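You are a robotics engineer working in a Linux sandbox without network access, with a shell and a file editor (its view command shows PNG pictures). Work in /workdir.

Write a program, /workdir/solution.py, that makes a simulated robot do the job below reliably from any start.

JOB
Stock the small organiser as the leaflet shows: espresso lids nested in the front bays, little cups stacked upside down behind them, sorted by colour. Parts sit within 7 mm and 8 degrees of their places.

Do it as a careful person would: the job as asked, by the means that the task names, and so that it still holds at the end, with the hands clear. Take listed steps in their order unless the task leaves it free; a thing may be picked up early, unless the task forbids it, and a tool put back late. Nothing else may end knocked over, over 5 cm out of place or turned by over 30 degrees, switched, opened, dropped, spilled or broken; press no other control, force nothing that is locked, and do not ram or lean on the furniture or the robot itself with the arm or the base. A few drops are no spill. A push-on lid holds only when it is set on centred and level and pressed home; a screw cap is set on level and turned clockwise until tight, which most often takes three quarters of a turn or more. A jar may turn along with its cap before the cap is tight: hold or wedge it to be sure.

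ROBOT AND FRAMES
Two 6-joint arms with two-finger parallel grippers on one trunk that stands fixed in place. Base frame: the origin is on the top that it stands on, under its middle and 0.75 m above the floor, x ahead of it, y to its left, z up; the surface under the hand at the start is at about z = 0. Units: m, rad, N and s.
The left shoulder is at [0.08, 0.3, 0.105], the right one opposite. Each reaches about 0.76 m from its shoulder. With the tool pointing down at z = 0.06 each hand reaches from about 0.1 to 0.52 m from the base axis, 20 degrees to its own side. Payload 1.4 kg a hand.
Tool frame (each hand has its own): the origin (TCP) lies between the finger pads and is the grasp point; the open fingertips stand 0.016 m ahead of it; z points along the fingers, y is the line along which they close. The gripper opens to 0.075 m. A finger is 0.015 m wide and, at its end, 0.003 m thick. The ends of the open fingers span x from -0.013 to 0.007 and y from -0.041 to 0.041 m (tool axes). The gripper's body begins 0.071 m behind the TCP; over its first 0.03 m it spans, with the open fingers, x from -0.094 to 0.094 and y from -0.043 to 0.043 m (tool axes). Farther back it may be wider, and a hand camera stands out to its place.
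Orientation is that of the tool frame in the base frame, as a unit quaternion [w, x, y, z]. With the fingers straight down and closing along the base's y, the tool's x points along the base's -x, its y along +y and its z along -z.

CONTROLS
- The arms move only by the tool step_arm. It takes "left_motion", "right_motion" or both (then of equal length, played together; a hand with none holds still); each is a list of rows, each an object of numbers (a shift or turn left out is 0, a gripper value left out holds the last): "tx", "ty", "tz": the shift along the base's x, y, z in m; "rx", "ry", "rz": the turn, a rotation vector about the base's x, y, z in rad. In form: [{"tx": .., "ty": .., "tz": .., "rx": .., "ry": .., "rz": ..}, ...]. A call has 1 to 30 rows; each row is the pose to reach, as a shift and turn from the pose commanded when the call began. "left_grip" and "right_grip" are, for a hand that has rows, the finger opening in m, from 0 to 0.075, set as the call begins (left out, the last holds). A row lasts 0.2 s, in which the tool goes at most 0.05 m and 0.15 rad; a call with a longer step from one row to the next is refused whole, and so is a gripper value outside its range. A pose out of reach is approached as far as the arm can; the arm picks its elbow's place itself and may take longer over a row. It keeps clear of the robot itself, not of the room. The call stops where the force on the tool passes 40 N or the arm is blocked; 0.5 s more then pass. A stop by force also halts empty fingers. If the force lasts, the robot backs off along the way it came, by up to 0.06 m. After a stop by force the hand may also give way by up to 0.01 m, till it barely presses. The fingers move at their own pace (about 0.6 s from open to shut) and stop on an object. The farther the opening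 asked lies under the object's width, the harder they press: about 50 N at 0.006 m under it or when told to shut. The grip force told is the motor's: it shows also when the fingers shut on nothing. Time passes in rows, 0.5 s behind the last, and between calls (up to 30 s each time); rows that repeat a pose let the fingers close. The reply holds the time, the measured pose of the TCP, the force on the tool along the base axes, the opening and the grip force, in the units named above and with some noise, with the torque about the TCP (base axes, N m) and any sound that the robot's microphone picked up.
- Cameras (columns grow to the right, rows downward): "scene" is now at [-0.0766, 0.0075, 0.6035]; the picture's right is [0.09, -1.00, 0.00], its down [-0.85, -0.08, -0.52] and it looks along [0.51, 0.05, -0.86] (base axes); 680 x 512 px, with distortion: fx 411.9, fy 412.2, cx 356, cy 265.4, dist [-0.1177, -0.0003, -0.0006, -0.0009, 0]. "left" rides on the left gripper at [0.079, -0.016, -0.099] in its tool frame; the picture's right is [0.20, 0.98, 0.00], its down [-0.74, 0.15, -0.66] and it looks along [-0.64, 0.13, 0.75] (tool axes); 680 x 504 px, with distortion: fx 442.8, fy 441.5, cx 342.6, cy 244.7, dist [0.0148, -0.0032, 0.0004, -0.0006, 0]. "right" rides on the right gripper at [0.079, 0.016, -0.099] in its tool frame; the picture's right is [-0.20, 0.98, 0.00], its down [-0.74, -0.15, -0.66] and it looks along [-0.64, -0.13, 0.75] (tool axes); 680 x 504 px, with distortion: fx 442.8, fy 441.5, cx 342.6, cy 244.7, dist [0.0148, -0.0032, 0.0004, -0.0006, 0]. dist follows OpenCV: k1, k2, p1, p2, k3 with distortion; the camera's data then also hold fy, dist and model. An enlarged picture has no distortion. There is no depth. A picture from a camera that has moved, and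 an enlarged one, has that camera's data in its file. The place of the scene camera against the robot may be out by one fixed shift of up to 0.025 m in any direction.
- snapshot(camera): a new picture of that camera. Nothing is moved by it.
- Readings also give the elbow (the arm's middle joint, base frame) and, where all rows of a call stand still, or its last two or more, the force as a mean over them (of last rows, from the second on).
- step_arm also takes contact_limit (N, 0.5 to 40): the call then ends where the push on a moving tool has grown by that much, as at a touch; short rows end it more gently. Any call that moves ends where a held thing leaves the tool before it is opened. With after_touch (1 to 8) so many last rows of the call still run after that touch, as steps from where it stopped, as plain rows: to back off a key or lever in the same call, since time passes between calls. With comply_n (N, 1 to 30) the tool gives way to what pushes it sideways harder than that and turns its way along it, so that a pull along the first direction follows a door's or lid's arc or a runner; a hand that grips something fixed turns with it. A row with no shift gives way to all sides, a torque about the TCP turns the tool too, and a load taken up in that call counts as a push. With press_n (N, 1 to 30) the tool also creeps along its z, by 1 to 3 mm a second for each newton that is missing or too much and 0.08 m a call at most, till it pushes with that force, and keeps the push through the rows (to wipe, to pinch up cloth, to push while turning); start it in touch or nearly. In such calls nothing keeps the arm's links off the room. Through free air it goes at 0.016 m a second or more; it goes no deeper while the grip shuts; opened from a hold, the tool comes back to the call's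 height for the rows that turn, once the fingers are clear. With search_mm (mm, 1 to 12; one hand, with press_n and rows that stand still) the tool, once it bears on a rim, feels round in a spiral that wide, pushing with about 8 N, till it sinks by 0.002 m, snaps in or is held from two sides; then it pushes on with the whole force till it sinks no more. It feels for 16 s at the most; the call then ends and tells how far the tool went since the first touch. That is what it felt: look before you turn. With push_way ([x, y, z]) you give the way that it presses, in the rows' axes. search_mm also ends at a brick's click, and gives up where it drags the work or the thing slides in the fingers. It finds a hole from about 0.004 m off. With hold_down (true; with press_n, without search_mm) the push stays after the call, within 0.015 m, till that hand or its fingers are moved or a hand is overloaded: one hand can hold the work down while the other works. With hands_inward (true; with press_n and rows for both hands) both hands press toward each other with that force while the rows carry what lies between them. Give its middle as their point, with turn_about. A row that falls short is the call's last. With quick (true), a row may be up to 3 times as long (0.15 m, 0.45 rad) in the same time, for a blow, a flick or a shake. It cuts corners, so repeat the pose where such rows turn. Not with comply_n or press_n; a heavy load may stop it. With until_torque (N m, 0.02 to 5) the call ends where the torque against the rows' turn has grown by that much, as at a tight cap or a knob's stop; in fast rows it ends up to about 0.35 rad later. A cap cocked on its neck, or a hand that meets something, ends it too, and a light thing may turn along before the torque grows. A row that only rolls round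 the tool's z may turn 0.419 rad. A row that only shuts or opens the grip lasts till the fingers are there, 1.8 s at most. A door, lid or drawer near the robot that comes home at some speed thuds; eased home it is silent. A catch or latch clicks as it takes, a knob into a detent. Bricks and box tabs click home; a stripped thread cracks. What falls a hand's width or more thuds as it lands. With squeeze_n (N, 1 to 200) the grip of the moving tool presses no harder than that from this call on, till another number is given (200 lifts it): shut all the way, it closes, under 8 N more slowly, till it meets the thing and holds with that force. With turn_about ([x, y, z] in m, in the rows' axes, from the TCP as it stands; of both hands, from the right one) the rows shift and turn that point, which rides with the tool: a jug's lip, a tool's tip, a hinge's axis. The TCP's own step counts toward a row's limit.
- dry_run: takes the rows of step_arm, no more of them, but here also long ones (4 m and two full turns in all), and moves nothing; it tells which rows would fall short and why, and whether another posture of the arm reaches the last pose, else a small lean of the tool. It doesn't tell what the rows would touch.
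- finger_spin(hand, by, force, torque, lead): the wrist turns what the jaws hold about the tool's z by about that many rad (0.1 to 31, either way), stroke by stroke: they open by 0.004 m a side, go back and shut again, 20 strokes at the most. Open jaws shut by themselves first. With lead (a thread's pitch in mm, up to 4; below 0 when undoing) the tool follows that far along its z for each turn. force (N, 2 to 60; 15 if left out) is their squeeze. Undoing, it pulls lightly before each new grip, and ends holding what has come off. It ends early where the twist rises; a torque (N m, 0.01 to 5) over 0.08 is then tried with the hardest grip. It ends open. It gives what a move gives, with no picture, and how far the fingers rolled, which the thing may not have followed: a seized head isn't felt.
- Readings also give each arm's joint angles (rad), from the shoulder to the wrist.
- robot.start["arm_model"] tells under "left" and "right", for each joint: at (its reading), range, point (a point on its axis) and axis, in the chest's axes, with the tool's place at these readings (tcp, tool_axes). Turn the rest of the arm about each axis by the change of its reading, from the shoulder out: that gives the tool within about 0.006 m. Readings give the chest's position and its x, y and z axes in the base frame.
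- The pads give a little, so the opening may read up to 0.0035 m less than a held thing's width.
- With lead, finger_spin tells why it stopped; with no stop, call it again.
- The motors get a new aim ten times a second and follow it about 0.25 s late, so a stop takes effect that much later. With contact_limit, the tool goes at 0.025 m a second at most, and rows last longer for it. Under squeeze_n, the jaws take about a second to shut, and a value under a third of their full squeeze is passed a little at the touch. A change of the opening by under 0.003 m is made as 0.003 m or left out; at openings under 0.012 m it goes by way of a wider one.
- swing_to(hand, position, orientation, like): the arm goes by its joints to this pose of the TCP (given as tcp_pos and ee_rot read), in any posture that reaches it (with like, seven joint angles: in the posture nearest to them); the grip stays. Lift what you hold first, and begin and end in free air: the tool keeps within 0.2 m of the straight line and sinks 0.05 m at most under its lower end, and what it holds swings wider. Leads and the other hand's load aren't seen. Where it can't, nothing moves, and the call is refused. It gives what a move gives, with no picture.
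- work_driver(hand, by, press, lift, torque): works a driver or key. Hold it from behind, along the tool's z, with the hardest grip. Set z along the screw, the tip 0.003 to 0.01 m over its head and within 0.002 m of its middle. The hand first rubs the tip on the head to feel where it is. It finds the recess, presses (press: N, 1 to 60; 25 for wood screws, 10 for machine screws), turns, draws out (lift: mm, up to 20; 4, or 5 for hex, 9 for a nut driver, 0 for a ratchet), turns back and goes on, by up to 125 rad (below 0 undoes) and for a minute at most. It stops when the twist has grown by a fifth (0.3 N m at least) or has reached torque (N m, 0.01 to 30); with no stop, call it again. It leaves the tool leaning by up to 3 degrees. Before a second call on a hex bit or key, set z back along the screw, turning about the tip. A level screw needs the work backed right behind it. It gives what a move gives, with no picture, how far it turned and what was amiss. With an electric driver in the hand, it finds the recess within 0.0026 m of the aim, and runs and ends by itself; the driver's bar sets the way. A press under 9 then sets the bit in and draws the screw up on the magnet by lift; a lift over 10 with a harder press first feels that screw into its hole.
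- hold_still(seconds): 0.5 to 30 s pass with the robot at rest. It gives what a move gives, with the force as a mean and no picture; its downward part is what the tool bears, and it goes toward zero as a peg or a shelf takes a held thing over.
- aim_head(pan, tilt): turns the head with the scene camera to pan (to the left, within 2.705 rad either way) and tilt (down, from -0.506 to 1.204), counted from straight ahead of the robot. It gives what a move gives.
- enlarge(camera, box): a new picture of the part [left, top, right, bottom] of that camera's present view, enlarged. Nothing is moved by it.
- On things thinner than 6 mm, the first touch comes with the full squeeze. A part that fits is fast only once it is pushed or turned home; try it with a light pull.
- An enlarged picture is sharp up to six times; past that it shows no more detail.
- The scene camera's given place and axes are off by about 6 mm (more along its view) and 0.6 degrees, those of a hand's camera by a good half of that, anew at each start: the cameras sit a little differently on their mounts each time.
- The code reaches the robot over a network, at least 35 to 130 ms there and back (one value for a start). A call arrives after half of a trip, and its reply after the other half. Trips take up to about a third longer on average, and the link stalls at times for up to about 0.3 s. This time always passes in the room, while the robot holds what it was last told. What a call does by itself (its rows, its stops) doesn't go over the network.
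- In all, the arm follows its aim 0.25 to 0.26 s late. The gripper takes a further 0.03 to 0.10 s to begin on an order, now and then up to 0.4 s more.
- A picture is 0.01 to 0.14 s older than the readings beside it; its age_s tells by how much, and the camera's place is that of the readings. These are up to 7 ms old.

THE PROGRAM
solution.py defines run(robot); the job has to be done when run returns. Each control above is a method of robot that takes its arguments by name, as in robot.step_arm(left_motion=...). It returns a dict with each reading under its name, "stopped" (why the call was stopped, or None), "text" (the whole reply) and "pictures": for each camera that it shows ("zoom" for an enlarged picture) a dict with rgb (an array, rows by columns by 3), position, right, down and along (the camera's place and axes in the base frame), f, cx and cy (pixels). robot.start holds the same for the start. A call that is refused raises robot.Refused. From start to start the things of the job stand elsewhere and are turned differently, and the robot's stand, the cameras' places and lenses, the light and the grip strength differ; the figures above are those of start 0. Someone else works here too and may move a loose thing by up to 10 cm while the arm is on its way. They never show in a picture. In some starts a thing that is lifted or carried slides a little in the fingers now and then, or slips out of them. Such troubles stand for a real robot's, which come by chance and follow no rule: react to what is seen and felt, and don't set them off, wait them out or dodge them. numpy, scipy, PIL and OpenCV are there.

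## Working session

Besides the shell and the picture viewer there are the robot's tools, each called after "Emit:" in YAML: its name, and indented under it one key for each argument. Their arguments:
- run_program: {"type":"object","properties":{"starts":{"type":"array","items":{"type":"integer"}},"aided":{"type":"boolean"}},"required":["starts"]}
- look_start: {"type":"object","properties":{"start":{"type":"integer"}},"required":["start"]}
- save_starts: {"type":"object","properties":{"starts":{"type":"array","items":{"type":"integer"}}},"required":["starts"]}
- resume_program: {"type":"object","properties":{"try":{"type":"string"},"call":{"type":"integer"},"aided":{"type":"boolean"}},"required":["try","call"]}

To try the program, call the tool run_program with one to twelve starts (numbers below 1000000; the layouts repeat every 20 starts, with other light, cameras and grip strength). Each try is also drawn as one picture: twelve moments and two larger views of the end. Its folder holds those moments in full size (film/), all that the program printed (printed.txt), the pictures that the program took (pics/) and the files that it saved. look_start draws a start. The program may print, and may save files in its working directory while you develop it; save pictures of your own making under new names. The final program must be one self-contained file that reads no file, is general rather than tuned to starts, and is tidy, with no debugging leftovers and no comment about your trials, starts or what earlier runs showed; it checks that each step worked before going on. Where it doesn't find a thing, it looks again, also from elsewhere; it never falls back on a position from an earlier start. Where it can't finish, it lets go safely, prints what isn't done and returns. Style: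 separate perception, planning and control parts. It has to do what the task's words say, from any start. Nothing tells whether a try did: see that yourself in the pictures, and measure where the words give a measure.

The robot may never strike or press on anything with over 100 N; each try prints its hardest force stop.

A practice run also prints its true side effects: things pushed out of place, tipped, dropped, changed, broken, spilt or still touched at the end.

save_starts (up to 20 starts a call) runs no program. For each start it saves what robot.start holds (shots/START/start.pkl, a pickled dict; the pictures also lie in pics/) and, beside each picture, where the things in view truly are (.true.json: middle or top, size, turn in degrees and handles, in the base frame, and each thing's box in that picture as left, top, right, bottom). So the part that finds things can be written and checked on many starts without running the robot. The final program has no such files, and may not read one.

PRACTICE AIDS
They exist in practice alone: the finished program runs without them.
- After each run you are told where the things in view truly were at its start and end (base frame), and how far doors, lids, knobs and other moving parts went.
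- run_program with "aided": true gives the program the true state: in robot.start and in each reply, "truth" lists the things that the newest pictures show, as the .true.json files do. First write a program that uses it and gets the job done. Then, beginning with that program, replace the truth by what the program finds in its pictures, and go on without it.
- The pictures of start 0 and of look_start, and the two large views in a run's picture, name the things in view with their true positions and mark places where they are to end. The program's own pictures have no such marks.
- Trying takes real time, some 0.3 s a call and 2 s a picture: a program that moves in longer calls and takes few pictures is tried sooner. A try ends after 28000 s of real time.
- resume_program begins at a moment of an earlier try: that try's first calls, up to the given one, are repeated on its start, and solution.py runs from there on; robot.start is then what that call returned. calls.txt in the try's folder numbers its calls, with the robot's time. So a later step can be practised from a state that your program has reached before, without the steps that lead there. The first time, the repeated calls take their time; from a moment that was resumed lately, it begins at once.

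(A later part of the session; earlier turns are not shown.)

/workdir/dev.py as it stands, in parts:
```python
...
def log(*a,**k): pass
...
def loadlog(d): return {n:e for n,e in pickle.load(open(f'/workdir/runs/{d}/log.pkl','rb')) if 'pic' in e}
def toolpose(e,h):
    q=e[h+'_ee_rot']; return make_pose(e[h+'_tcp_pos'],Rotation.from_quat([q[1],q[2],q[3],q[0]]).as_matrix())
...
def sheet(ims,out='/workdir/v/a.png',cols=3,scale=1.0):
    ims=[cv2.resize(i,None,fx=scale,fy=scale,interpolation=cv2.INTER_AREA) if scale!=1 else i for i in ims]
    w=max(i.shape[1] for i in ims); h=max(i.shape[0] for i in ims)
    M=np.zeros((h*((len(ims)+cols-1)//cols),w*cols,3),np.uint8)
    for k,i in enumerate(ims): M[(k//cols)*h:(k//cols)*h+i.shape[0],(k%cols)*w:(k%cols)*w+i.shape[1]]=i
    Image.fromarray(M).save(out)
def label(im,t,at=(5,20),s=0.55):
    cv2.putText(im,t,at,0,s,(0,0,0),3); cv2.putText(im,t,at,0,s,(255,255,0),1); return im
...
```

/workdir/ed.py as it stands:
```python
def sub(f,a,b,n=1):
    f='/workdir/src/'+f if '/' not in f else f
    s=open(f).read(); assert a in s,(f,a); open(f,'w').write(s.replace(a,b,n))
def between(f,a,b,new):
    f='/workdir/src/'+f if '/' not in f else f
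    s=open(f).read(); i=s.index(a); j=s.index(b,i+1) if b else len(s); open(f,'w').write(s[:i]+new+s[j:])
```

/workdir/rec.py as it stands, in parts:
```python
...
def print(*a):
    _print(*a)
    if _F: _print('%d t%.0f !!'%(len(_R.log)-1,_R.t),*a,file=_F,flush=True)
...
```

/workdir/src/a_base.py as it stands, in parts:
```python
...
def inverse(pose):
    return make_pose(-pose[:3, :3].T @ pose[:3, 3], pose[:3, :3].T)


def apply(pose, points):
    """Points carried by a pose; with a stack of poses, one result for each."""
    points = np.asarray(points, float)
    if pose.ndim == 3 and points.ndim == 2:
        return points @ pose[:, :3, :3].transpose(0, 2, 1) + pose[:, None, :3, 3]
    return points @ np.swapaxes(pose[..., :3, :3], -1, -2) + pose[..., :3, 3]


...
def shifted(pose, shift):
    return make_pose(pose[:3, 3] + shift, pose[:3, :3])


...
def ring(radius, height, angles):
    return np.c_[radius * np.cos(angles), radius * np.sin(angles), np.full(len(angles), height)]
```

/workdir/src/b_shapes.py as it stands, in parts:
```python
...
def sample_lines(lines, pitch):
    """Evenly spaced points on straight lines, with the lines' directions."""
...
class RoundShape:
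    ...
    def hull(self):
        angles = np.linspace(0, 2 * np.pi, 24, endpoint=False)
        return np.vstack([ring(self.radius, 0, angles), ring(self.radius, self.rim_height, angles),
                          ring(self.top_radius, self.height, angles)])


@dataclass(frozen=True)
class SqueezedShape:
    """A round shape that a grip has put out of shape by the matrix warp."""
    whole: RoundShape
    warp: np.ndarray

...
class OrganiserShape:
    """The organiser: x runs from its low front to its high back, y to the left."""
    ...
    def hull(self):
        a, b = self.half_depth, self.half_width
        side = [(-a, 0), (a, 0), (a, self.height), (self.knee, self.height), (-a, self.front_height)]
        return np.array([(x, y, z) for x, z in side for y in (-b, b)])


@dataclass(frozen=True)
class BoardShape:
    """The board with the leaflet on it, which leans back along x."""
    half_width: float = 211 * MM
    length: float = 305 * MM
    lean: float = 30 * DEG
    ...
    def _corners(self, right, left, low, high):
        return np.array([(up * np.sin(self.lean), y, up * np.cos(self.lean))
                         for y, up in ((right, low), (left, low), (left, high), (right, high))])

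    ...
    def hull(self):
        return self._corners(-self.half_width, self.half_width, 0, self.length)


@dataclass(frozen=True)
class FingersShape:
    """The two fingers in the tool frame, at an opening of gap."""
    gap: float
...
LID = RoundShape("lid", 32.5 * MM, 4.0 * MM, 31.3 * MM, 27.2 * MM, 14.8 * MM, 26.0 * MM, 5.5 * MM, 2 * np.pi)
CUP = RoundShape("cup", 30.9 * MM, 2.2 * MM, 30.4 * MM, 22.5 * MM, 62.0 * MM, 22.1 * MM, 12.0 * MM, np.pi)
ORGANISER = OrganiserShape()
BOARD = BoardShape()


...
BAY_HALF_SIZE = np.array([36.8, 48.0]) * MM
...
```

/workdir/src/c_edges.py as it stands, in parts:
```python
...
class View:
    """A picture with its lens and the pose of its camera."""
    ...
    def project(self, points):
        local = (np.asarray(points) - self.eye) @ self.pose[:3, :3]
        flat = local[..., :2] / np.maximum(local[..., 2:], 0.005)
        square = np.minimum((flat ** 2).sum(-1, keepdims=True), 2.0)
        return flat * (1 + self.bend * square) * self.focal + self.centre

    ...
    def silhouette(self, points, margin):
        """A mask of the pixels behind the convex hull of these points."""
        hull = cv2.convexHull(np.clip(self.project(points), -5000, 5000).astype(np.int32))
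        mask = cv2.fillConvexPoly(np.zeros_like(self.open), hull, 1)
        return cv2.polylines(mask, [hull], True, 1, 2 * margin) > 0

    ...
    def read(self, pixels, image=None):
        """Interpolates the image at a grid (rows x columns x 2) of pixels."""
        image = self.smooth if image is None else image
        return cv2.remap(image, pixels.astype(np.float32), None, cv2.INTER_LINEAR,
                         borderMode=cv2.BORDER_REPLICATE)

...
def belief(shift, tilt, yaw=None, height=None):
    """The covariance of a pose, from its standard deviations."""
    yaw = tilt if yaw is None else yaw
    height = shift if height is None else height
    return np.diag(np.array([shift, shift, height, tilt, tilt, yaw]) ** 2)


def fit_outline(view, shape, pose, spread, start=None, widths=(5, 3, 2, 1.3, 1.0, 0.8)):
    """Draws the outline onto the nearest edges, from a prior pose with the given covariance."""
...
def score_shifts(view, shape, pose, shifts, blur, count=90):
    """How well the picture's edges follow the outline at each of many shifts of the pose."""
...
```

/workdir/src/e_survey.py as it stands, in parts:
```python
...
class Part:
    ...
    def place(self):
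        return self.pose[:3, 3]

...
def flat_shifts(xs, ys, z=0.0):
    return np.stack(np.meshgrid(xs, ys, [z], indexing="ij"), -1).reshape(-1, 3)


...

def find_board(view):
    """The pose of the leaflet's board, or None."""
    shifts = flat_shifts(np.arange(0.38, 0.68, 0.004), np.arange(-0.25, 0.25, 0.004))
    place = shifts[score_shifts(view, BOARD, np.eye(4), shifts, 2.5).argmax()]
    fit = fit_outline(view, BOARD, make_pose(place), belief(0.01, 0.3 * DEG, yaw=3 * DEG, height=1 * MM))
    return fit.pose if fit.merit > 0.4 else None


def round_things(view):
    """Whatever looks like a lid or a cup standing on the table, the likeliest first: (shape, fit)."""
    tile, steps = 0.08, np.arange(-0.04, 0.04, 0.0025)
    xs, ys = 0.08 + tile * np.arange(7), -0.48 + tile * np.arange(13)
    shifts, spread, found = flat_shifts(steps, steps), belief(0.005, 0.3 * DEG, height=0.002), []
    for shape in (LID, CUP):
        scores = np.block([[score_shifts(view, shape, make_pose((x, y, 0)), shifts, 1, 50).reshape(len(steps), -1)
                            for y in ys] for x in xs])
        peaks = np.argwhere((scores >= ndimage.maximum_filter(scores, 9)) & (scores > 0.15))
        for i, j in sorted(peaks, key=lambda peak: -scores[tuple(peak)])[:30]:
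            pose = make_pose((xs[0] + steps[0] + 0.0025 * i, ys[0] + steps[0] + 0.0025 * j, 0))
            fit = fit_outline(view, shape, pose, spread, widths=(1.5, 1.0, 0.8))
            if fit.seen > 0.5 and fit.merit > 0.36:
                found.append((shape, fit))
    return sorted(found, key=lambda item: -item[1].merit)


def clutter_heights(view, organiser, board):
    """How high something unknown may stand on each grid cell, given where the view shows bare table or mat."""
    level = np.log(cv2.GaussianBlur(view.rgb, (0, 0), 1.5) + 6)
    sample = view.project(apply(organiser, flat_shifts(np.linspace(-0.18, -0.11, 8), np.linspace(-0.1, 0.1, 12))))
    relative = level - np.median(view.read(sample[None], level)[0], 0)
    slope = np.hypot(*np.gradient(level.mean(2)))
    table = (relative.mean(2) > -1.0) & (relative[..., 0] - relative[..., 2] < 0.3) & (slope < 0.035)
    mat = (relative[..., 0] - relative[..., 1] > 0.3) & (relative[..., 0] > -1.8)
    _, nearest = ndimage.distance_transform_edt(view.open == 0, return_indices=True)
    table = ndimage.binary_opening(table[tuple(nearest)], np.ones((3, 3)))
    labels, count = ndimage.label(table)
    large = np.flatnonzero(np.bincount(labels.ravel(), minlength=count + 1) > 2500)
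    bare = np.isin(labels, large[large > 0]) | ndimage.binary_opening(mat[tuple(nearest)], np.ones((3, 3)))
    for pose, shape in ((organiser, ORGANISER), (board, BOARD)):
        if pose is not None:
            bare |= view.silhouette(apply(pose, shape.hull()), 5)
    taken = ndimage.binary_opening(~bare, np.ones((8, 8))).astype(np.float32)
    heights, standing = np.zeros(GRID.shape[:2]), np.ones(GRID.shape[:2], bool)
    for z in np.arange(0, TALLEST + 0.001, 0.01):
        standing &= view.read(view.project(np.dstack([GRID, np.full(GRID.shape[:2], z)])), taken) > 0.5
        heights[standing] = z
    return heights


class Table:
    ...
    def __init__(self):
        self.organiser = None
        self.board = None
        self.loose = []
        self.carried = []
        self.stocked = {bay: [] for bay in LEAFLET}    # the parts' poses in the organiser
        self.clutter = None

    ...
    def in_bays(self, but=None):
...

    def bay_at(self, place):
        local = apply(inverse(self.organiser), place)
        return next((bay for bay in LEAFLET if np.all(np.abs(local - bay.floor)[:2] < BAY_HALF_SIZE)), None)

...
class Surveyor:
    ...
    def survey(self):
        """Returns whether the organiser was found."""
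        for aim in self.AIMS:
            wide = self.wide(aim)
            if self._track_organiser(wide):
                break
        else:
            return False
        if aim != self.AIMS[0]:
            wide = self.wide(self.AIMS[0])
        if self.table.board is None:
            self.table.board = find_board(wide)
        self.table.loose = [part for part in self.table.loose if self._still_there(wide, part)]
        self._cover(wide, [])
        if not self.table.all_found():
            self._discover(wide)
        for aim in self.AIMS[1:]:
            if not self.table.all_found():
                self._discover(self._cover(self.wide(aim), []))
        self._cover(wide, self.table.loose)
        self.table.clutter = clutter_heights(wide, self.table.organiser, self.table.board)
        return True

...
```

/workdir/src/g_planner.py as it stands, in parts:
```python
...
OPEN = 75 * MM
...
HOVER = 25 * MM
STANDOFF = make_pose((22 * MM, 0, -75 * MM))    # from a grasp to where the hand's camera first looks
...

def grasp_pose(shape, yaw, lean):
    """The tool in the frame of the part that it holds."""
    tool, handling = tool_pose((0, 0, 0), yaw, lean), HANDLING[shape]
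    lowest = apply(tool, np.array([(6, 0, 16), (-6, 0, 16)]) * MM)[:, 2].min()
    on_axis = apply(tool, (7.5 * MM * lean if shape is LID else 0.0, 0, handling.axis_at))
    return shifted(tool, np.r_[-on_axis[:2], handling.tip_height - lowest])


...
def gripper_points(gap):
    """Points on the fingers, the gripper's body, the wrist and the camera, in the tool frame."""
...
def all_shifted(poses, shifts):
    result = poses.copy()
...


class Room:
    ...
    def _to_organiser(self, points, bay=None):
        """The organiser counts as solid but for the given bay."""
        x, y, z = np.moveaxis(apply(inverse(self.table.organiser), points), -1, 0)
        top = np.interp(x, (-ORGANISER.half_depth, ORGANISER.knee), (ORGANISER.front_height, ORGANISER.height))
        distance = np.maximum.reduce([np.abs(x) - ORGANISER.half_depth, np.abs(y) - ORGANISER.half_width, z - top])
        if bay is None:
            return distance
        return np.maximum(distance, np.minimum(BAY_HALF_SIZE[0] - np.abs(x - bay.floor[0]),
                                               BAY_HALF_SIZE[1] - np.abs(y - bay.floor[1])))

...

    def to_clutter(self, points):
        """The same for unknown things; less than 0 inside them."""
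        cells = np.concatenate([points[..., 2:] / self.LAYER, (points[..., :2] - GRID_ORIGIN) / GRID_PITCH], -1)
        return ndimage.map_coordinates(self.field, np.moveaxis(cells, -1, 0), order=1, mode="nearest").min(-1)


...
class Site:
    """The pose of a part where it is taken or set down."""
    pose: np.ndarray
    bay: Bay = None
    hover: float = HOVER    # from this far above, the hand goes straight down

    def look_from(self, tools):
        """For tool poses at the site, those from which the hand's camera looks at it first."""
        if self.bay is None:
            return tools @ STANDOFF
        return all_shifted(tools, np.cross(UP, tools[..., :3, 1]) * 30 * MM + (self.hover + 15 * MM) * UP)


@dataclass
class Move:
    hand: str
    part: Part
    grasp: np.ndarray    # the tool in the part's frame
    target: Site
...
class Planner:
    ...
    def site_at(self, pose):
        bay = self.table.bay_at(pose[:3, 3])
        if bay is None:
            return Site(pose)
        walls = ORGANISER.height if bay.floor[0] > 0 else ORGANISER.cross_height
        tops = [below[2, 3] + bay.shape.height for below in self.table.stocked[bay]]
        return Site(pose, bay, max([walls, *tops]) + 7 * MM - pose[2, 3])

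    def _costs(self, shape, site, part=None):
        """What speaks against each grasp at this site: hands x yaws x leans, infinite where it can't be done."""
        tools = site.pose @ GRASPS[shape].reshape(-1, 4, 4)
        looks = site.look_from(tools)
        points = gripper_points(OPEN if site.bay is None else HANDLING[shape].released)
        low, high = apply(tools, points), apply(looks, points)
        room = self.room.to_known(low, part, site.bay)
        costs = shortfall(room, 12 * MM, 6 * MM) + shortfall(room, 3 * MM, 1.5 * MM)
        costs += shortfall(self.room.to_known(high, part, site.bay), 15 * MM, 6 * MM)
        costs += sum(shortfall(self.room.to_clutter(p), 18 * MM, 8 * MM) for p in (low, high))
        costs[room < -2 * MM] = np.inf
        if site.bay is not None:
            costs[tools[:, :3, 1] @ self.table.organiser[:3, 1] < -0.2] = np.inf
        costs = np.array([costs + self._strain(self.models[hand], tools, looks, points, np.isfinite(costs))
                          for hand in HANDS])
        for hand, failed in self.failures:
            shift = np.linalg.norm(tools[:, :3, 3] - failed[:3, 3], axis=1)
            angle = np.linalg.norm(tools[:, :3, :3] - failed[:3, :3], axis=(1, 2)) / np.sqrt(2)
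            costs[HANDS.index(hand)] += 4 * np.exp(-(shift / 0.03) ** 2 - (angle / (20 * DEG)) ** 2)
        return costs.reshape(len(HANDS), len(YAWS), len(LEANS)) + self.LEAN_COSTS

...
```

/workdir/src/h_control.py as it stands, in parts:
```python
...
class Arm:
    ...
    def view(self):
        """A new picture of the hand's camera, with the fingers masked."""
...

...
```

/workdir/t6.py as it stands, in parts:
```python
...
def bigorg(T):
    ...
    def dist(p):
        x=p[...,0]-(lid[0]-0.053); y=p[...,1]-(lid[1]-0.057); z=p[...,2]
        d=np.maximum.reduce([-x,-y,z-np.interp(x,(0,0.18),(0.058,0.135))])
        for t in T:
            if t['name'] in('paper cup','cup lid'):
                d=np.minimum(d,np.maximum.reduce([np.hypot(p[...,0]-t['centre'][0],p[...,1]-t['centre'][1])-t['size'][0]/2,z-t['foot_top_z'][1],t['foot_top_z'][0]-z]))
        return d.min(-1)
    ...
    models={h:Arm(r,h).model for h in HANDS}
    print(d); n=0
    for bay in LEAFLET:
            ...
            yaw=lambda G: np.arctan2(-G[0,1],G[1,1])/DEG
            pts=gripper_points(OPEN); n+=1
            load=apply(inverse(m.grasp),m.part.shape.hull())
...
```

```bash
cd /workdir; python - <<'E'
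import json,glob
T=json.load(open(glob.glob('/workdir/shots/6/**/*scene*.true.json',recursive=True)[0]))['things']
for t in T:
    if t['name']=='cup organiser' or t['name']=='cup lid': print(t)
import pickle
seen=set()
for f in glob.glob('runs/*/log.pkl'):
    if '/00' in f and '/008' not in f: continue
    for e in pickle.load(open(f,'rb')):
        T=e[2].get('truth')
        if T:
            T=T if isinstance(T,list) else T['things']
            for t in T:
                if t['name'] not in {'paper cup','cup lid','small organiser','little paper cup','espresso lid'}:
                    k=(f.split('/')[1],t['name'],tuple(t.get('centre',())),tuple(t.get('size',())))
                    if k not in seen: seen.add(k); print(k,t.get('foot_top_z'),t.get('yaw'))
E
```

```text
{'name': 'cup lid', 'centre': [0.296, 0.287, 0.041], 'size': [0.095, 0.095, 0.017], 'yaw': 120.0, 'tilt': 0, 'foot_top_z': [0.033, 0.05], 'box': [61, 272, 114, 327]}
{'name': 'cup lid', 'centre': [0.296, 0.287, 0.035], 'size': [0.095, 0.095, 0.017], 'yaw': 30.0, 'tilt': 0, 'foot_top_z': [0.027, 0.044], 'box': [73, 281, 114, 329]}
{'name': 'cup lid', 'centre': [0.296, 0.287, 0.029], 'size': [0.095, 0.095, 0.017], 'yaw': -60.0, 'tilt': 0, 'foot_top_z': [0.021, 0.038], 'box': [75, 310, 115, 330]}
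{'name': 'cup organiser', 'centre': [0.385, 0.358, 0.068], 'size': [0.254, 0.29, 0.136], 'yaw': -90.0, 'tilt': 0, 'foot_top_z': [0.0, 0.136], 'box': [-36, 144, 135, 372]}
('010_start13', 'teaspoon', (0.155, -0.5, 0.007), (0.14, 0.029, 0.014)) [0.0, 0.014] -82.0
('010_start13', 'sponge', (0.035, -0.47, 0.016), ()) None None
('010_start13', 'mug', (0.235, -0.595, 0.048), (0.116, 0.078, 0.095)) [0.0, 0.095] -110.0
('010_start13', 'cup organiser', (0.435, 0.458, 0.068), (0.254, 0.29, 0.136)) [0.0, 0.136] -90.0
('010_start13', 'organiser leaflet', (0.605, -0.013, 0.133), (0.42, 0.193, 0.265)) [0.0, 0.265] -91.0
('008_start29', 'sponge', (0.035, -0.57, 0.016), ()) None None
('008_start29', 'teaspoon', (0.155, -0.6, 0.007), (0.14, 0.029, 0.014)) [0.0, 0.014] -82.0
('011_start21', 'mug', (0.185, -0.595, 0.048), (0.116, 0.078, 0.095)) [0.0, 0.095] -110.0
('011_start21', 'teaspoon', (0.105, -0.5, 0.007), (0.14, 0.029, 0.014)) [0.0, 0.014] -82.0
('011_start21', 'sponge', (-0.015, -0.47, 0.016), ()) None None
('011_start21', 'cup organiser', (0.385, 0.458, 0.068), (0.254, 0.29, 0.136)) [0.0, 0.136] -90.0
('011_start21', 'organiser leaflet', (0.556, 0.005, 0.133), (0.42, 0.193, 0.265)) [0.0, 0.265] -89.0
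('008_start23', 'teaspoon', (0.155, -0.5, 0.007), (0.14, 0.029, 0.014)) [0.0, 0.014] -82.0
('008_start23', 'sponge', (0.035, -0.47, 0.016), ()) None None
('008_start23', 'mug', (0.235, -0.595, 0.048), (0.116, 0.078, 0.095)) [0.0, 0.095] -110.0
('008_start23', 'cup organiser', (0.435, 0.458, 0.068), (0.254, 0.29, 0.136)) [0.0, 0.136] -90.0
('008_start23', 'organiser leaflet', (0.614, -0.003, 0.133), (0.42, 0.193, 0.265)) [0.0, 0.265] -86.0
('008_start6', 'cup organiser', (0.385, 0.358, 0.068), (0.254, 0.29, 0.136)) [0.0, 0.136] -90.0
('008_start6', 'teaspoon', (0.105, -0.6, 0.007), (0.14, 0.029, 0.014)) [0.0, 0.014] -82.0
('008_start6', 'sponge', (-0.015, -0.57, 0.016), ()) None None
('011_start33', 'teaspoon', (0.155, -0.5, 0.007), (0.14, 0.029, 0.014)) [0.0, 0.014] -82.0
('011_start33', 'mug', (0.235, -0.595, 0.048), (0.116, 0.078, 0.095)) [0.0, 0.095] -110.0
('011_start33', 'sponge', (0.035, -0.47, 0.016), ()) None None
('011_start33', 'organiser leaflet', (0.605, -0.013, 0.133), (0.42, 0.193, 0.265)) [0.0, 0.265] -91.0
('011_start33', 'cup organiser', (0.435, 0.458, 0.068), (0.254, 0.29, 0.136)) [0.0, 0.136] -90.0
('008_start13', 'teaspoon', (0.155, -0.5, 0.007), (0.14, 0.029, 0.014)) [0.0, 0.014] -82.0
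('008_start13', 'sponge', (0.035, -0.47, 0.016), ()) None None
('008_start13', 'mug', (0.235, -0.595, 0.048), (0.116, 0.078, 0.095)) [0.0, 0.095] -110.0
('008_start13', 'cup organiser', (0.435, 0.458, 0.068), (0.254, 0.29, 0.136)) [0.0, 0.136] -90.0
('008_start13', 'organiser leaflet', (0.605, -0.013, 0.133), (0.42, 0.193, 0.265)) [0.0, 0.265] -91.0
('008_start1', 'teaspoon', (0.105, -0.5, 0.007), (0.14, 0.029, 0.014)) [0.0, 0.014] -82.0
('008_start1', 'mug', (0.185, -0.595, 0.048), (0.116, 0.078, 0.095)) [0.0, 0.095] -110.0
('008_start1', 'sponge', (-0.015, -0.47, 0.016), ()) None None
('008_start1', 'cup organiser', (0.385, 0.458, 0.068), (0.254, 0.29, 0.136)) [0.0, 0.136] -90.0
('011_start0', 'teaspoon', (0.155, -0.5, 0.007), (0.14, 0.029, 0.014)) [0.0, 0.014] -82.0
('011_start0', 'mug', (0.235, -0.595, 0.048), (0.116, 0.078, 0.095)) [0.0, 0.095] -110.0
('011_start0', 'sponge', (0.035, -0.47, 0.016), ()) None None
('011_start0', 'cup organiser', (0.435, 0.458, 0.068), (0.254, 0.29, 0.136)) [0.0, 0.136] -90.0
('011_start0', 'organiser leaflet', (0.611, 0.011, 0.133), (0.42, 0.193, 0.265)) [0.0, 0.265] -90.0
('008_start12', 'teaspoon', (0.155, -0.5, 0.007), (0.14, 0.029, 0.014)) [0.0, 0.014] -82.0
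('008_start12', 'sponge', (0.035, -0.47, 0.016), ()) None None
('008_start12', 'mug', (0.235, -0.595, 0.048), (0.116, 0.078, 0.095)) [0.0, 0.095] -110.0
('008_start12', 'cup organiser', (0.435, 0.458, 0.068), (0.254, 0.29, 0.136)) [0.0, 0.136] -90.0
('008_start2', 'organiser leaflet', (0.616, -0.114, 0.133), (0.42, 0.193, 0.265)) [0.0, 0.265] -87.0
('008_start2', 'sponge', (0.035, -0.57, 0.016), ()) None None
('008_start2', 'teaspoon', (0.155, -0.6, 0.007), (0.14, 0.029, 0.014)) [0.0, 0.014] -82.0
('008_start2', 'mug', (0.235, -0.695, 0.048), (0.116, 0.078, 0.095)) [0.0, 0.095] -110.0
('010_start0', 'teaspoon', (0.155, -0.5, 0.007), (0.14, 0.029, 0.014)) [0.0, 0.014] -82.0
('010_start0', 'sponge', (0.035, -0.47, 0.016), ()) None None
('010_start0', 'mug', (0.235, -0.595, 0.048), (0.116, 0.078, 0.095)) [0.0, 0.095] -110.0
('010_start0', 'cup organiser', (0.435, 0.458, 0.068), (0.254, 0.29, 0.136)) [0.0, 0.136] -90.0
('010_start0', 'organiser leaflet', (0.611, 0.011, 0.133), (0.42, 0.193, 0.265)) [0.0, 0.265] -90.0
('010_start9', 'sponge', (0.035, -0.57, 0.016), ()) None None
('010_start9', 'organiser leaflet', (0.623, -0.027, 0.133), (0.42, 0.193, 0.265)) [0.0, 0.265] -91.0
('010_start9', 'cup organiser', (0.435, 0.358, 0.068), (0.254, 0.29, 0.136)) [0.0, 0.136] -90.0
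('010_start9', 'mug', (0.235, -0.695, 0.048), (0.116, 0.078, 0.095)) [0.0, 0.095] -110.0
('010_start9', 'teaspoon', (0.155, -0.6, 0.007), (0.14, 0.029, 0.014)) [0.0, 0.014] -82.0
('010_start1', 'teaspoon', (0.105, -0.5, 0.007), (0.14, 0.029, 0.014)) [0.0, 0.014] -82.0
('010_start1', 'mug', (0.185, -0.595, 0.048), (0.116, 0.078, 0.095)) [0.0, 0.095] -110.0
('010_start1', 'sponge', (-0.015, -0.47, 0.016), ()) None None
('010_start1', 'cup organiser', (0.385, 0.458, 0.068), (0.254, 0.29, 0.136)) [0.0, 0.136] -90.0
('010_start1', 'organiser leaflet', (0.556, 0.005, 0.133), (0.42, 0.193, 0.265)) [0.0, 0.265] -89.0
('011_start29', 'teaspoon', (0.155, -0.6, 0.007), (0.14, 0.029, 0.014)) [0.0, 0.014] -82.0
('011_start29', 'sponge', (0.035, -0.57, 0.016), ()) None None
('011_start29', 'mug', (0.235, -0.695, 0.048), (0.116, 0.078, 0.095)) [0.0, 0.095] -110.0
('011_start29', 'cup organiser', (0.435, 0.358, 0.068), (0.254, 0.29, 0.136)) [0.0, 0.136] -90.0
('011_start29', 'organiser leaflet', (0.623, -0.027, 0.133), (0.42, 0.193, 0.265)) [0.0, 0.265] -91.0
('011_start29', 'cup organiser', (0.435, 0.359, 0.068), (0.254, 0.29, 0.136)) [0.0, 0.136] -90.0
('011_start29', 'cup organiser', (0.437, 0.365, 0.068), (0.254, 0.29, 0.136)) [0.0, 0.136] -90.0
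('011_start29', 'cup organiser', (0.437, 0.367, 0.068), (0.254, 0.29, 0.136)) [0.0, 0.136] -91.0
('011_start29', 'cup organiser', (0.438, 0.368, 0.068), (0.254, 0.29, 0.136)) [0.0, 0.136] -91.0
('011_start29', 'cup organiser', (0.437, 0.374, 0.068), (0.254, 0.29, 0.136)) [0.0, 0.136] -92.0
('011_start29', 'cup organiser', (0.437, 0.375, 0.068), (0.254, 0.29, 0.136)) [0.0, 0.136] -92.0
('008_start4', 'organiser leaflet', (0.624, -0.136, 0.133), (0.42, 0.193, 0.265)) [0.0, 0.265] -90.0
('008_start4', 'sponge', (0.035, -0.57, 0.016), ()) None None
('008_start4', 'teaspoon', (0.155, -0.6, 0.007), (0.14, 0.029, 0.014)) [0.0, 0.014] -82.0
```

```bash
cd /workdir; python - <<'E'
import pickle,glob
for d in ['002_start11','003_start11','004_start11','005_start11','006_start11','007_start11']:
    try:
        L=pickle.load(open('runs/'+d+'/log.pkl','rb'))
        print(d,len(L),[e[0] for e in L if 'pic' in e[1]][:40])
    except Exception as x: print(d,x)
E
ls runs/011_start29/film | head -20; cat geo3.py | head -30
```

```text
002_start11 [Errno 2] No such file or directory: 'runs/002_start11/log.pkl'
003_start11 52 ['leafA', 'leafB', 'r0', 'lid100', 'lid50', 's50', 'lid30', 'org1', 'sorg1', 'org2', 'org3', 'sorg3', 'cup110', 'side', 'open', 'sidez', 'shut', 'g40', 'l0', 'l1', 'l2', 'sl2', 'big']
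004_start11 72 ['right_g75', 'right_gz75', 'right_g50', 'right_g25', 'right_gz25', 'right_g0', 'right_o1', 'right_o2', 'right_o3', 'right_o4', 'right_p1', 'right_p2', 'right_p2z', 'right_p3', 'right_p4', 'left_g75', 'left_gz75', 'left_g50', 'left_g25', 'left_gz25', 'left_g0', 'left_o1', 'left_o2', 'left_o3', 'left_o4', 'left_p1', 'left_p2', 'left_p3', 'parked', 'big', 'rgt']
005_start11 14 []
006_start11 111 []
007_start11 214 []
00_0s.png
01_19s.png
02_52s.png
03_66s.png
04_90s.png
05_117s.png
06_152s.png
07_188s.png
08_226s.png
09_243s.png
10_278s.png
11_293s.png
from dev import *
@dataclass(frozen=True)
class F:
    v: tuple
    gap: float
    def outline(s,eye):
        v=np.array(s.v)*MM
        tip_near=(v[0],v[1],0.0135); knee=(v[2],v[3],v[4]); base=(v[5],v[6],-0.035)
        far0=(v[7],0,v[8]); far1=(v[9],0,-0.005); far2=(v[10],0,-0.030); near_in=(0.005,0,v[11]); capo=(0.005,0.0012,v[11])
        P=[];T=[]
        for sg in (-1,1):
            for a,b,n in ((tip_near,knee,16),(knee,base,10),(far0,far1,10),(far1,far2,10),(near_in,far0,6),(near_in,capo,3)):
                a=np.array((a[0],sg*(a[1]+s.gap/2),a[2]));b=np.array((b[0],sg*(b[1]+s.gap/2),b[2]))
                t=np.linspace(0.08,0.92,n)
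                P.append(a+np.outer(t,b-a)); T.append(np.tile((b-a)/np.linalg.norm(b-a),(n,1)))
        return np.vstack(P),np.vstack(T)
L=loadlog('004_start11')
items=[]; v=np.array([6,2.5,6.5,7.3,-13.5,7,15.5,-5.2,14,-18,-30,14.5]); sp=belief(0.003,0.3*DEG); sig=[2.5,2.5,2.5,.25,.25,.25]
for h in HANDS:
    first=None
    for n in ('g75','gz75','g50'):
        e=L[h+'_'+n]; view=View(e['pic'],nominal(h))
        first=first or search_outline(view,F(tuple(v),0.0749),np.eye(4),sp,0.008,0.004)
        items.append([view,e[h+'_finger_gap'],h+'11',first.pose,np.eye(4),sig])
    for s in range(20):
        if s==11: continue
        st=pickle.load(open(f'shots/{s}/start.pkl','rb')); view=View(st['pictures'][h],nominal(h))
        items.append([view,0.0749,h+str(s),search_outline(view,F(tuple(v),0.0749),np.eye(4),sp,0.008,0.004).pose,np.eye(4),sig])
mk=lambda v,g:F(tuple(v),g)
for reach in (5,3,2):
```

```bash
cd /workdir; cat > t17.py <<'E'
from dev import *
L=loadlog('003_start11'); ims=[]
for n in ['side','open','sidez','shut']:
    e=L[n]; v=View(e['pic']); im=(255*(v.rgb/255)**0.6).astype(np.uint8).copy()
    T=toolpose(e,'right'); px=v.project(apply(T,gripper_points(e['right_finger_gap'])))
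    if n!='shut':
      for p in px: cv2.circle(im,tuple(np.rint(p).astype(int)),1,(255,0,0),-1)
    ims.append(label(im,n))
sheet(ims,cols=2)
E
python t17.py
```

```text
(no output)
```

View /workdir/v/a.png

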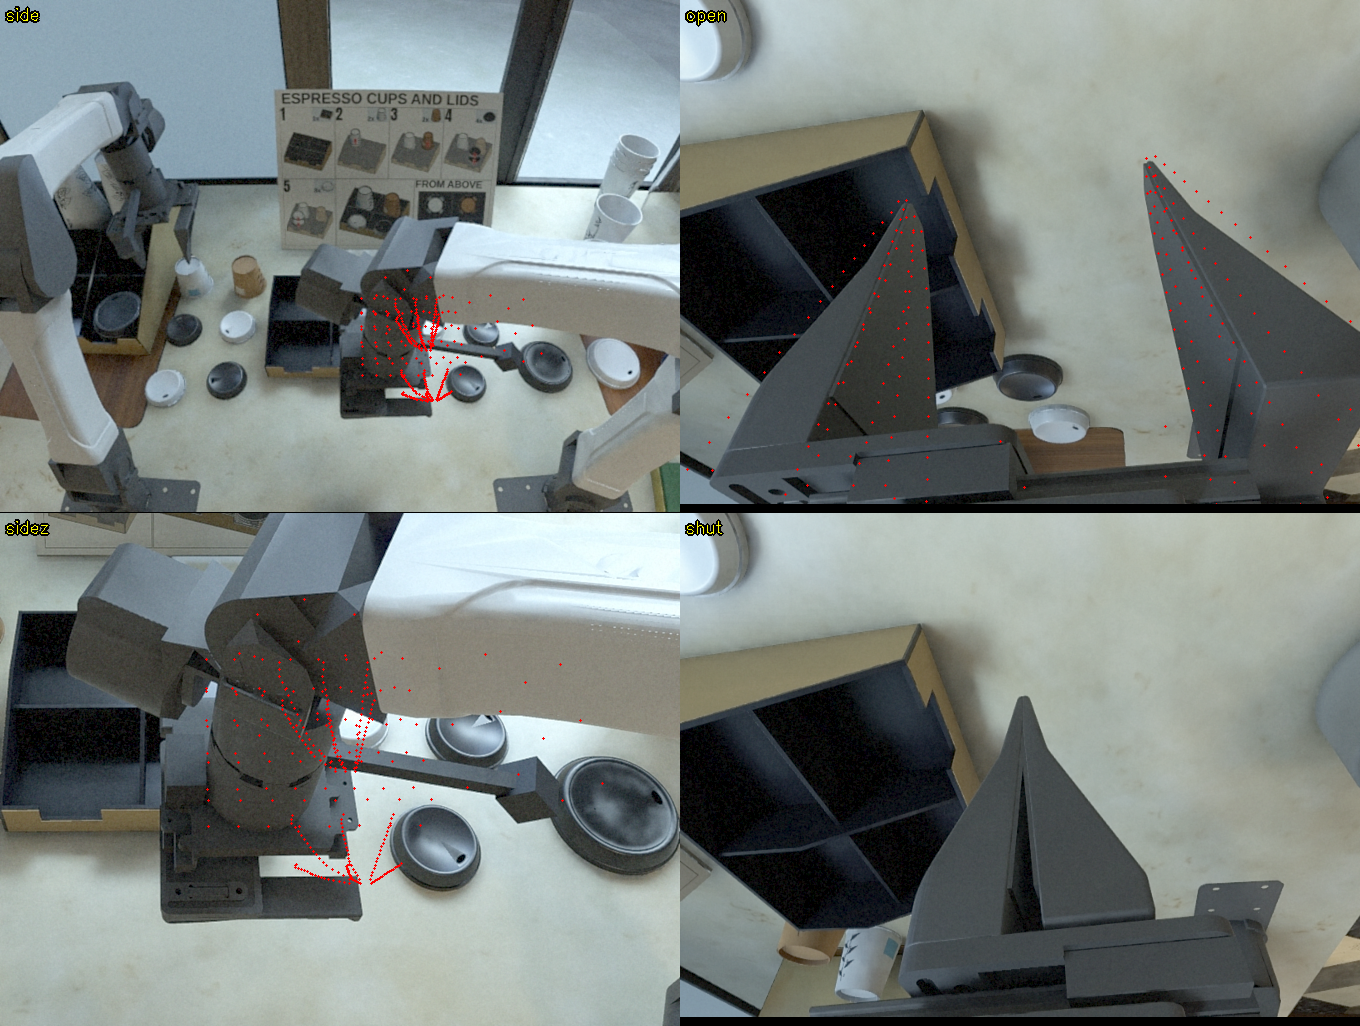

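```bash
cd /workdir; cat > e.py <<'E'
from ed import *
sub('b_shapes.py','''@dataclass(frozen=True)
class BoardShape:''','''@dataclass(frozen=True)
class BigOrganiserShape(OrganiserShape):
    """The big organiser, which is only in the way. Tall cups stand in its back bays."""
    half_depth: float = 145 * MM
    half_width: float = 127 * MM
    front_height: float = 54 * MM
    height: float = 136 * MM
    knee: float = 36 * MM
    cups: tuple = ((91 * MM, -70 * MM), (91 * MM, 70 * MM))
    cup_radius: float = 45 * MM
    cup_top: float = 240 * MM

    def outline(self, eye):
        a, b, near = self.half_depth, self.half_width, np.copysign(self.half_width, eye[1])
        edges = [[(-a, y, self.front_height), (self.knee, y, self.height), (a, y, self.height)] for y in (-b, b)]
        edges += [[(-a, near, self.front_height), (-a, near, self.foot), (a, near, self.foot), (a, near, self.height)],
                  [(-a, -b, self.foot), (-a, b, self.foot)]]
        return sample_lines([line for edge in edges for line in zip(edge, edge[1:])], 5 * MM)

    def cup_hulls(self):
        angles = np.linspace(0, 2 * np.pi, 12, endpoint=False)
        return [np.vstack([ring(self.cup_radius, z, angles) for z in (self.height, self.cup_top)]) + (x, y, 0)
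                for x, y in self.cups]


@dataclass(frozen=True)
class BoardShape:''')
sub('b_shapes.py','''        return np.array([(x, y, z) for x, z in side for y in (-b, b)])
''','''        return np.array([(x, y, z) for x, z in side for y in (-b, b)])

    def distance(self, points):
        """About how far points lie outside it, if it were solid."""
        x, y, z = np.moveaxis(points, -1, 0)
        top = np.interp(x, (-self.half_depth, self.knee), (self.front_height, self.height))
        return np.maximum.reduce([np.abs(x) - self.half_depth, np.abs(y) - self.half_width, z - top])
''')
sub('b_shapes.py','''                for x, y in self.cups]
''','''                for x, y in self.cups]

    def distance(self, points):
        to_axes = np.linalg.norm(points[..., None, :2] - self.cups, axis=-1).min(-1)
        return np.minimum(super().distance(points), np.maximum(to_axes - self.cup_radius, points[..., 2] - self.cup_top))
''')
sub('b_shapes.py','''        return self._corners(-self.half_width, self.half_width, 0, self.length)
''','''        return self._corners(-self.half_width, self.half_width, 0, self.length)

    def distance(self, points):
        x, y, z = np.moveaxis(points, -1, 0)
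        return np.maximum(np.abs(y) - self.half_width, z * np.sin(self.lean) - x * np.cos(self.lean))
''')
sub('b_shapes.py','''                          ring(self.top_radius, self.height, angles)])
''','''                          ring(self.top_radius, self.height, angles)])

    def distance(self, points):
        """About how far points lie outside it."""
        x, y, z = np.moveaxis(points, -1, 0)
        radius = np.interp(z, (0, self.height), (self.radius, self.top_radius))
        return np.maximum.reduce([np.hypot(x, y) - radius, z - self.height, -z])
''')
sub('b_shapes.py','ORGANISER = OrganiserShape()\n','ORGANISER = OrganiserShape()\nBIG_ORGANISER = BigOrganiserShape()\n')

between('e_survey.py','def find_board','def round_things','''def find_fixture(view, shape, known):
    """The pose of a large thing that stands square to the table, or None. It is first looked for where it was."""
    spread = belief(0.01, 0.3 * DEG, yaw=3 * DEG, height=1 * MM)
    if known is not None:
        fit = fit_outline(view, shape, known, spread)
        if fit.merit > 0.5:
            return fit.pose
    shifts, fits = flat_shifts(np.arange(0.3, 0.68, 0.004), np.arange(-0.3, 0.3, 0.004)), []
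    for pose in (make_pose((0, y, 0)) for y in (-0.3, 0.3)):
        best = shifts[score_shifts(view, shape, pose, shifts, 2.5).argmax()]
        fits.append(fit_outline(view, shape, shifted(pose, best), spread))
    fit = max(fits, key=lambda fit: fit.merit)
    return fit.pose if fit.merit > 0.45 else known


''')
sub('e_survey.py','def clutter_heights(view, organiser, board):','def clutter_heights(view, organiser, known):')
sub('e_survey.py','''"""How high something unknown may stand on each grid cell, given where the view shows bare table or mat."""''','''"""How high something unknown may stand on each grid cell, where the view shows no table, mat or known hull."""''')
sub('e_survey.py','''    for pose, shape in ((organiser, ORGANISER), (board, BOARD)):
        if pose is not None:
            bare |= view.silhouette(apply(pose, shape.hull()), 5)
''','''    for hull in known:
        bare |= view.silhouette(hull, 5)
''')
sub('e_survey.py','''        self.board = None
''','''        self.fixtures = {BOARD: None, BIG_ORGANISER: None}
''')
sub('e_survey.py','''    def bay_at(self, place):''','''    def large_things(self):
        return [(shape, pose) for shape, pose in self.fixtures.items() if pose is not None]

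    def large_hulls(self):
        hulls = [apply(pose, shape.hull()) for shape, pose in [(ORGANISER, self.organiser), *self.large_things()]]
        big = self.fixtures[BIG_ORGANISER]
        return hulls if big is None else hulls + [apply(big, hull) for hull in BIG_ORGANISER.cup_hulls()]

    def bay_at(self, place):''')
sub('e_survey.py','''        if self.table.board is None:
            self.table.board = find_board(wide)
''','''        self.table.fixtures = {shape: find_fixture(wide, shape, pose) for shape, pose in self.table.fixtures.items()}
''')
sub('e_survey.py','self.table.organiser, self.table.board)','self.table.organiser, self.table.large_hulls())')
sub('e_survey.py','xs, ys = 0.08 + tile * np.arange(7)','xs, ys = 0.08 + tile * np.arange(8)')

between('g_planner.py','''        x, y, z = np.moveaxis(apply(inverse(self.table.organiser), points), -1, 0)
        top''','    def to_clutter','''        local = apply(inverse(self.table.organiser), points)
        if bay is None:
            return ORGANISER.distance(local)
        return np.maximum(ORGANISER.distance(local), (BAY_HALF_SIZE - np.abs(local - bay.floor)[..., :2]).min(-1))

    def to_known(self, points, without=None, bay=None):
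        """The least distance of each set of points from known things, but for one part and one bay's stack."""
        parts = [part for part in self.table.loose + self.table.in_bays(but=bay) if part is not without]
        things = self.table.large_things() + [(part.shape, part.pose) for part in parts]
        distances = [self._to_organiser(points, bay)]
        distances += [shape.distance(apply(inverse(pose), points)) for shape, pose in things]
        distances += [np.linalg.norm(points[..., :2] - post, axis=-1) - self.POST_RADIUS for post in self.posts]
        return np.min(distances, axis=(0, -1))

''')
between('g_planner.py','@dataclass(frozen=True)\nclass Handling','def grasp_pose','''@dataclass(frozen=True)
class Handling:
    """How a shape is held. Both shapes give, so the fingers are set to an opening and not to a force."""
    tip_height: float    # of the fingertips over the part's foot
    axis_at: float       # where the part's axis crosses the fingers, along the tool's z
    width: float         # of the part where it is held
    opened: float        # the opening with which the fingers come to it
    closing: tuple       # the openings to which they then go in turn
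    released: float
    drop: float          # how far over its seat on another part it is let go


HANDLING = {LID: Handling(0.0, 16 * MM, 64.5 * MM, OPEN, (62 * MM,), 68.5 * MM, 1.5 * MM),
            CUP: Handling(36 * MM, 10 * MM, 50.6 * MM, 65 * MM, (53.5 * MM, 48.3 * MM), 62 * MM, 8 * MM)}


''')
between('g_planner.py','''    hover: float = HOVER''','@dataclass\nclass Move','''    hover: float = HOVER    # from this far above, the hand goes straight down
    clear: float = HOVER    # this far above, a held part passes over everything near
    middle: np.ndarray = None    # of the organiser

    def look_from(self, tools):
        """For tool poses at the site, those from which the hand's camera looks at it first."""
        if self.bay is None:
            return tools @ STANDOFF
        back = np.cross(UP, tools[..., :3, 1])
        beyond = np.maximum(back @ (self.middle - self.pose[:3, 3]), 0)
        return all_shifted(tools, back * (beyond[..., None] + 30 * MM) + self.clear * UP)


''')
between('g_planner.py','''        tops = [below''','    def _costs','''        tops = [below[2, 3] + bay.shape.height for below in self.table.stocked[bay]]
        others = [part.place[2] + part.shape.height for part in self.table.in_bays() if part.shape is bay.shape]
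        hover = max([walls, *tops]) + 7 * MM
        clear = max([hover, *others]) + 15 * MM
        return Site(pose, bay, hover - pose[2, 3], clear - pose[2, 3], self.table.organiser[:3, 3])

''')
sub('g_planner.py','gripper_points(OPEN if site.bay is None else HANDLING[shape].released)','gripper_points(HANDLING[shape].opened if site.bay is None else HANDLING[shape].released)')
E
python e.py; python - <<'E'
import re
s=open('/workdir/t6.py').read()
s=s.replace("pts=gripper_points(OPEN)","pts=gripper_points(HANDLING[bay.shape].opened)").replace("x=p[...,0]-(lid[0]-0.053); y=p[...,1]-(lid[1]-0.057)","x=p[...,0]-(lid[0]-0.056); y=p[...,1]-(lid[1]-0.056)").replace("(0.058,0.135)","(0.054,0.136)")
s=s.replace("print(d); n=0","print(d,[(p[:2,3]/MM).round() for _,p in t.large_things()]); n=0")
open('/workdir/t6.py','w').write(s)
E
python t6.py 29 13 1
```

```text
runs/008_start1 [array([459.,  -2.]), array([378., 451.])]
  white cup at (0.396, -0.146)   right lean 17 yaw    6 ->   31 BAY         cost   0.4 | known  16  11 clut  27 108 true 177 170 | z 153 rt  30 177 | 2.8s
  white cup at (0.382, 0.276)    left  lean 24 yaw   50 ->    6 BAY         cost   5.1 | known   3  14 clut   7 100 true   2  45 | z 165 rt  18  16 | 1.6s
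  brown cup at (0.387, 0.179)    left  lean 17 yaw    0 ->  -24 BAY         cost   0.1 | known  13  12 clut  62  51 true  83  84 | z 183 rt  28  94 | 3.1s
  brown cup at (0.389, -0.238)   right lean 17 yaw  -30 ->   56 BAY         cost   0.2 | known  53  12 clut  39  64 true  89 103 | z 170 rt  17  89 | 2.0s
  black lid at (0.175, -0.150)   right lean 17 yaw   -0 ->   75 (129,   98) cost   9.9 | known  14  16 clut  20  19 true 207 226 | z  87 rt  12 146 | 12.0s
  black lid at (0.130, 0.100)    right lean 17 yaw   95 ->    1 BAY         cost   6.4 | known  13   1 clut  30  53 true 152 195 | z 207 rt  21 203 | 4.1s
  black lid at (0.182, 0.179)    left  lean 17 yaw  -87 -> -105 (131,  -58) cost   8.6 | known  24  16 clut  19  34 true  24  73 | z  87 rt  20  87 | 7.6s
  black lid at (0.130, -0.060)   left  lean 17 yaw  -90 ->    1 BAY         cost   5.0 | known  15   1 clut  26  55 true 245 203 | z  87 rt   4 238 | 2.8s
  black lid at (0.281, -0.239)   right lean 17 yaw  -44 ->  100 (130,  -63) cost   8.0 | known  19  16 clut  10  32 true  73 113 | z  87 rt  20  73 | 10.2s
  black lid at (0.130, -0.060)   left  lean 17 yaw  -95 ->    1 BAY         cost   3.4 | known  14   2 clut  28  56 true 243 200 | z  87 rt   6 238 | 1.7s
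  black lid at (0.283, 0.274)    left  lean 24 yaw   66 -> -105 (131,  -56) cost   7.6 | known  11  14 clut  14  27 true  11  59 | z 102 rt  17  16 | 7.4s
  black lid at (0.130, -0.060)   right lean 17 yaw   35 ->    1 BAY         cost   2.6 | known  22   4 clut  28  58 true 307 310 | z 207 rt  21 270 | 1.4s
  white lid at (0.289, 0.180)    left  lean 17 yaw  -40 ->    1 BAY         cost   7.1 | known   7   1 clut  50  53 true  30  55 | z 102 rt  18  75 | 2.6s
  white lid at (0.297, -0.146)   right lean 24 yaw   31 ->  130 (132,  -63) cost  10.2 | known   7  15 clut  18  26 true 165 153 | z 102 rt  21 162 | 7.2s
  white lid at (0.130, -0.060)   left  lean 17 yaw -135 ->    1 BAY         cost   5.3 | known  17   1 clut  32  54 true 259 228 | z  87 rt  21 185 | 1.6s
  white lid at (0.170, 0.283)    left  lean 10 yaw  -71 ->  -25 (131,   99) cost  21.1 | known  16  12 clut   5  13 true  21  28 | z 132 rt -16  61 | 6.4s
  white lid at (0.130, 0.100)    right lean 17 yaw   80 ->    1 BAY         cost   3.5 | known  14   2 clut  29  56 true 149 191 | z  87 rt   2 147 | 1.4s
runs/008_start13 [array([513.,   1.]), array([441., 471.])]
  white cup at (0.450, -0.126)   right lean 17 yaw    5 ->   30 BAY         cost   1.6 | known  16  11 clut  26  93 true 176 170 | z 153 rt  30 176 | 2.6s
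  white cup at (0.555, 0.294)    left  lean 31 yaw   40 ->  -10 BAY         cost   8.3 | known   3  14 clut   7  93 true   2  40 | z 168 rt  16  15 | 1.2s
  brown cup at (0.446, 0.199)    left  lean 17 yaw   -1 ->  -25 BAY         cost   0.2 | known  14  12 clut  35  55 true  83  83 | z 183 rt  28  95 | 2.1s
  brown cup at (0.432, -0.257)   right lean 17 yaw  -39 ->   55 BAY         cost   0.3 | known  59  12 clut  27  68 true  47  72 | z 170 rt  17  53 | 1.3s
  black lid at (0.333, -0.217)   right lean 17 yaw  -45 ->  100 (130,  -83) cost  10.0 | known  19  32 clut  17  33 true  75 115 | z  57 rt  22  75 | 21.0s
  black lid at (0.130, -0.080)   left  lean 17 yaw  -95 ->   -0 BAY         cost   6.4 | known  36   1 clut  42  56 true 283 241 | z  87 rt  15 264 | 3.0s
  black lid at (0.250, 0.203)    left  lean 10 yaw  -70 ->   -0 BAY         cost   7.9 | known  18   1 clut  13  60 true  44  74 | z  87 rt  21  99 | 2.3s
  black lid at (0.226, -0.148)   right lean 17 yaw   -8 ->   55 (149,   -2) cost   7.0 | known  29  38 clut  21  35 true 187 214 | z  42 rt  22 187 | 7.8s
  black lid at (0.150, 0.000)    right lean 17 yaw  115 ->   -0 BAY         cost   3.5 | known  36   2 clut  32  60 true 264 247 | z  87 rt  18 260 | 2.2s
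  black lid at (0.343, 0.295)    left  lean 10 yaw  -53 ->  -10 (131,   80) cost  10.5 | known  15  24 clut  15  22 true  14  10 | z 102 rt  17  16 | 5.8s
  black lid at (0.130, 0.080)    left  lean 17 yaw -110 ->   -0 BAY         cost   2.5 | known  28   4 clut  29  62 true 135 101 | z  87 rt  20 135 | 1.4s
  white lid at (0.348, 0.201)    left  lean 24 yaw  -41 ->   -0 BAY         cost   6.8 | known  11   1 clut  19  55 true  29  47 | z 102 rt  17  72 | 2.4s
  white lid at (0.348, -0.126)   right lean 24 yaw   30 ->  135 (133,   77) cost  10.0 | known   6  21 clut  16  36 true 166 157 | z 102 rt  20 166 | 6.7s
  white lid at (0.130, 0.080)    left  lean 17 yaw -125 ->   -0 BAY         cost   5.2 | known  30   1 clut  27  58 true 129  95 | z  87 rt  20 126 | 2.2s
  white lid at (0.229, 0.304)    left  lean 17 yaw   65 ->  -60 (149,    2) cost  15.6 | known  33  37 clut  -5  33 true  32  74 | z 102 rt  34  32 | 7.4s
  white lid at (0.150, 0.000)    left  lean 17 yaw  -95 ->   -0 BAY         cost   3.3 | known  40   2 clut  31  60 true 203 164 | z  87 rt  19 176 | 1.2s
runs/008_start29 [array([520., -18.]), array([425., 364.])]
  white cup at (0.441, -0.235)   right lean 17 yaw    3 ->   25 BAY         cost   0.1 | known  19  12 clut  27 105 true 408 411 | z 153 rt  31 224 | 1.9s
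  white cup at (0.428, 0.188)    left  lean 24 yaw   56 ->   10 BAY         cost  12.4 | known   6  14 clut  -5 112 true   5  51 | z 168 rt  18  16 | 1.2s
  brown cup at (0.474, -0.341)   right lean 17 yaw  -56 ->   30 BAY         cost   0.3 | known  51  11 clut  21  49 true 441 406 | z 170 rt  32 303 | 1.8s
  brown cup at (0.445, 0.090)    left  lean 24 yaw  -21 ->  -40 BAY         cost   2.4 | known  21  12 clut  29  65 true  58  61 | z 183 rt  27  89 | 1.4s
  black lid at (0.221, 0.088)    left  lean 17 yaw  -65 ->    0 BAY         cost   7.1 | known  31   1 clut  64  58 true  65  65 | z  87 rt  21  87 | 2.7s
  black lid at (0.339, -0.318)   right lean 17 yaw   -1 ->   -0 (207,  100) cost   8.6 | known  11  18 clut  17  56 true 487 486 | z 102 rt  20  69 | 10.6s
  black lid at (0.210, 0.100)    right lean 17 yaw  100 ->    0 BAY         cost   4.9 | known  28   1 clut  75  60 true  62 119 | z  87 rt  18  99 | 2.2s
  black lid at (0.217, -0.272)   right lean 17 yaw  -50 ->   25 (128,  -81) cost   7.4 | known  40  40 clut  24  22 true 378 345 | z  72 rt  23 246 | 5.7s
  black lid at (0.130, -0.080)   right lean 17 yaw  115 ->    0 BAY         cost   3.5 | known  27   2 clut  38  63 true 236 274 | z  87 rt  19 236 | 1.5s
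  black lid at (0.328, 0.187)    left  lean 24 yaw   67 ->  -25 (127,   82) cost  11.9 | known  12  35 clut   0  26 true  12  59 | z  57 rt  17  15 | 5.1s
  black lid at (0.130, 0.080)    right lean 17 yaw  115 ->    0 BAY         cost   2.3 | known  36   4 clut  51  65 true 105 124 | z  87 rt  19 105 | 1.1s
  white lid at (0.221, 0.189)    left  lean 17 yaw   47 ->    0 BAY         cost   7.0 | known  46   1 clut  21  56 true  46  85 | z  87 rt  20  32 | 2.2s
  white lid at (0.338, -0.234)   right lean 24 yaw   34 ->   25 (127,  -82) cost   9.7 | known   8  35 clut  18  21 true 402 430 | z 102 rt  22 250 | 13.0s
  white lid at (0.130, -0.080)   right lean 17 yaw  120 ->    0 BAY         cost   5.2 | known  28   1 clut  38  57 true 235 272 | z  87 rt  18 191 | 1.6s
  white lid at (0.334, 0.093)    left  lean 10 yaw  -40 ->    0 BAY         cost   8.3 | known   2   2 clut  10  60 true  43  61 | z 102 rt  18  79 | 5.4s
```

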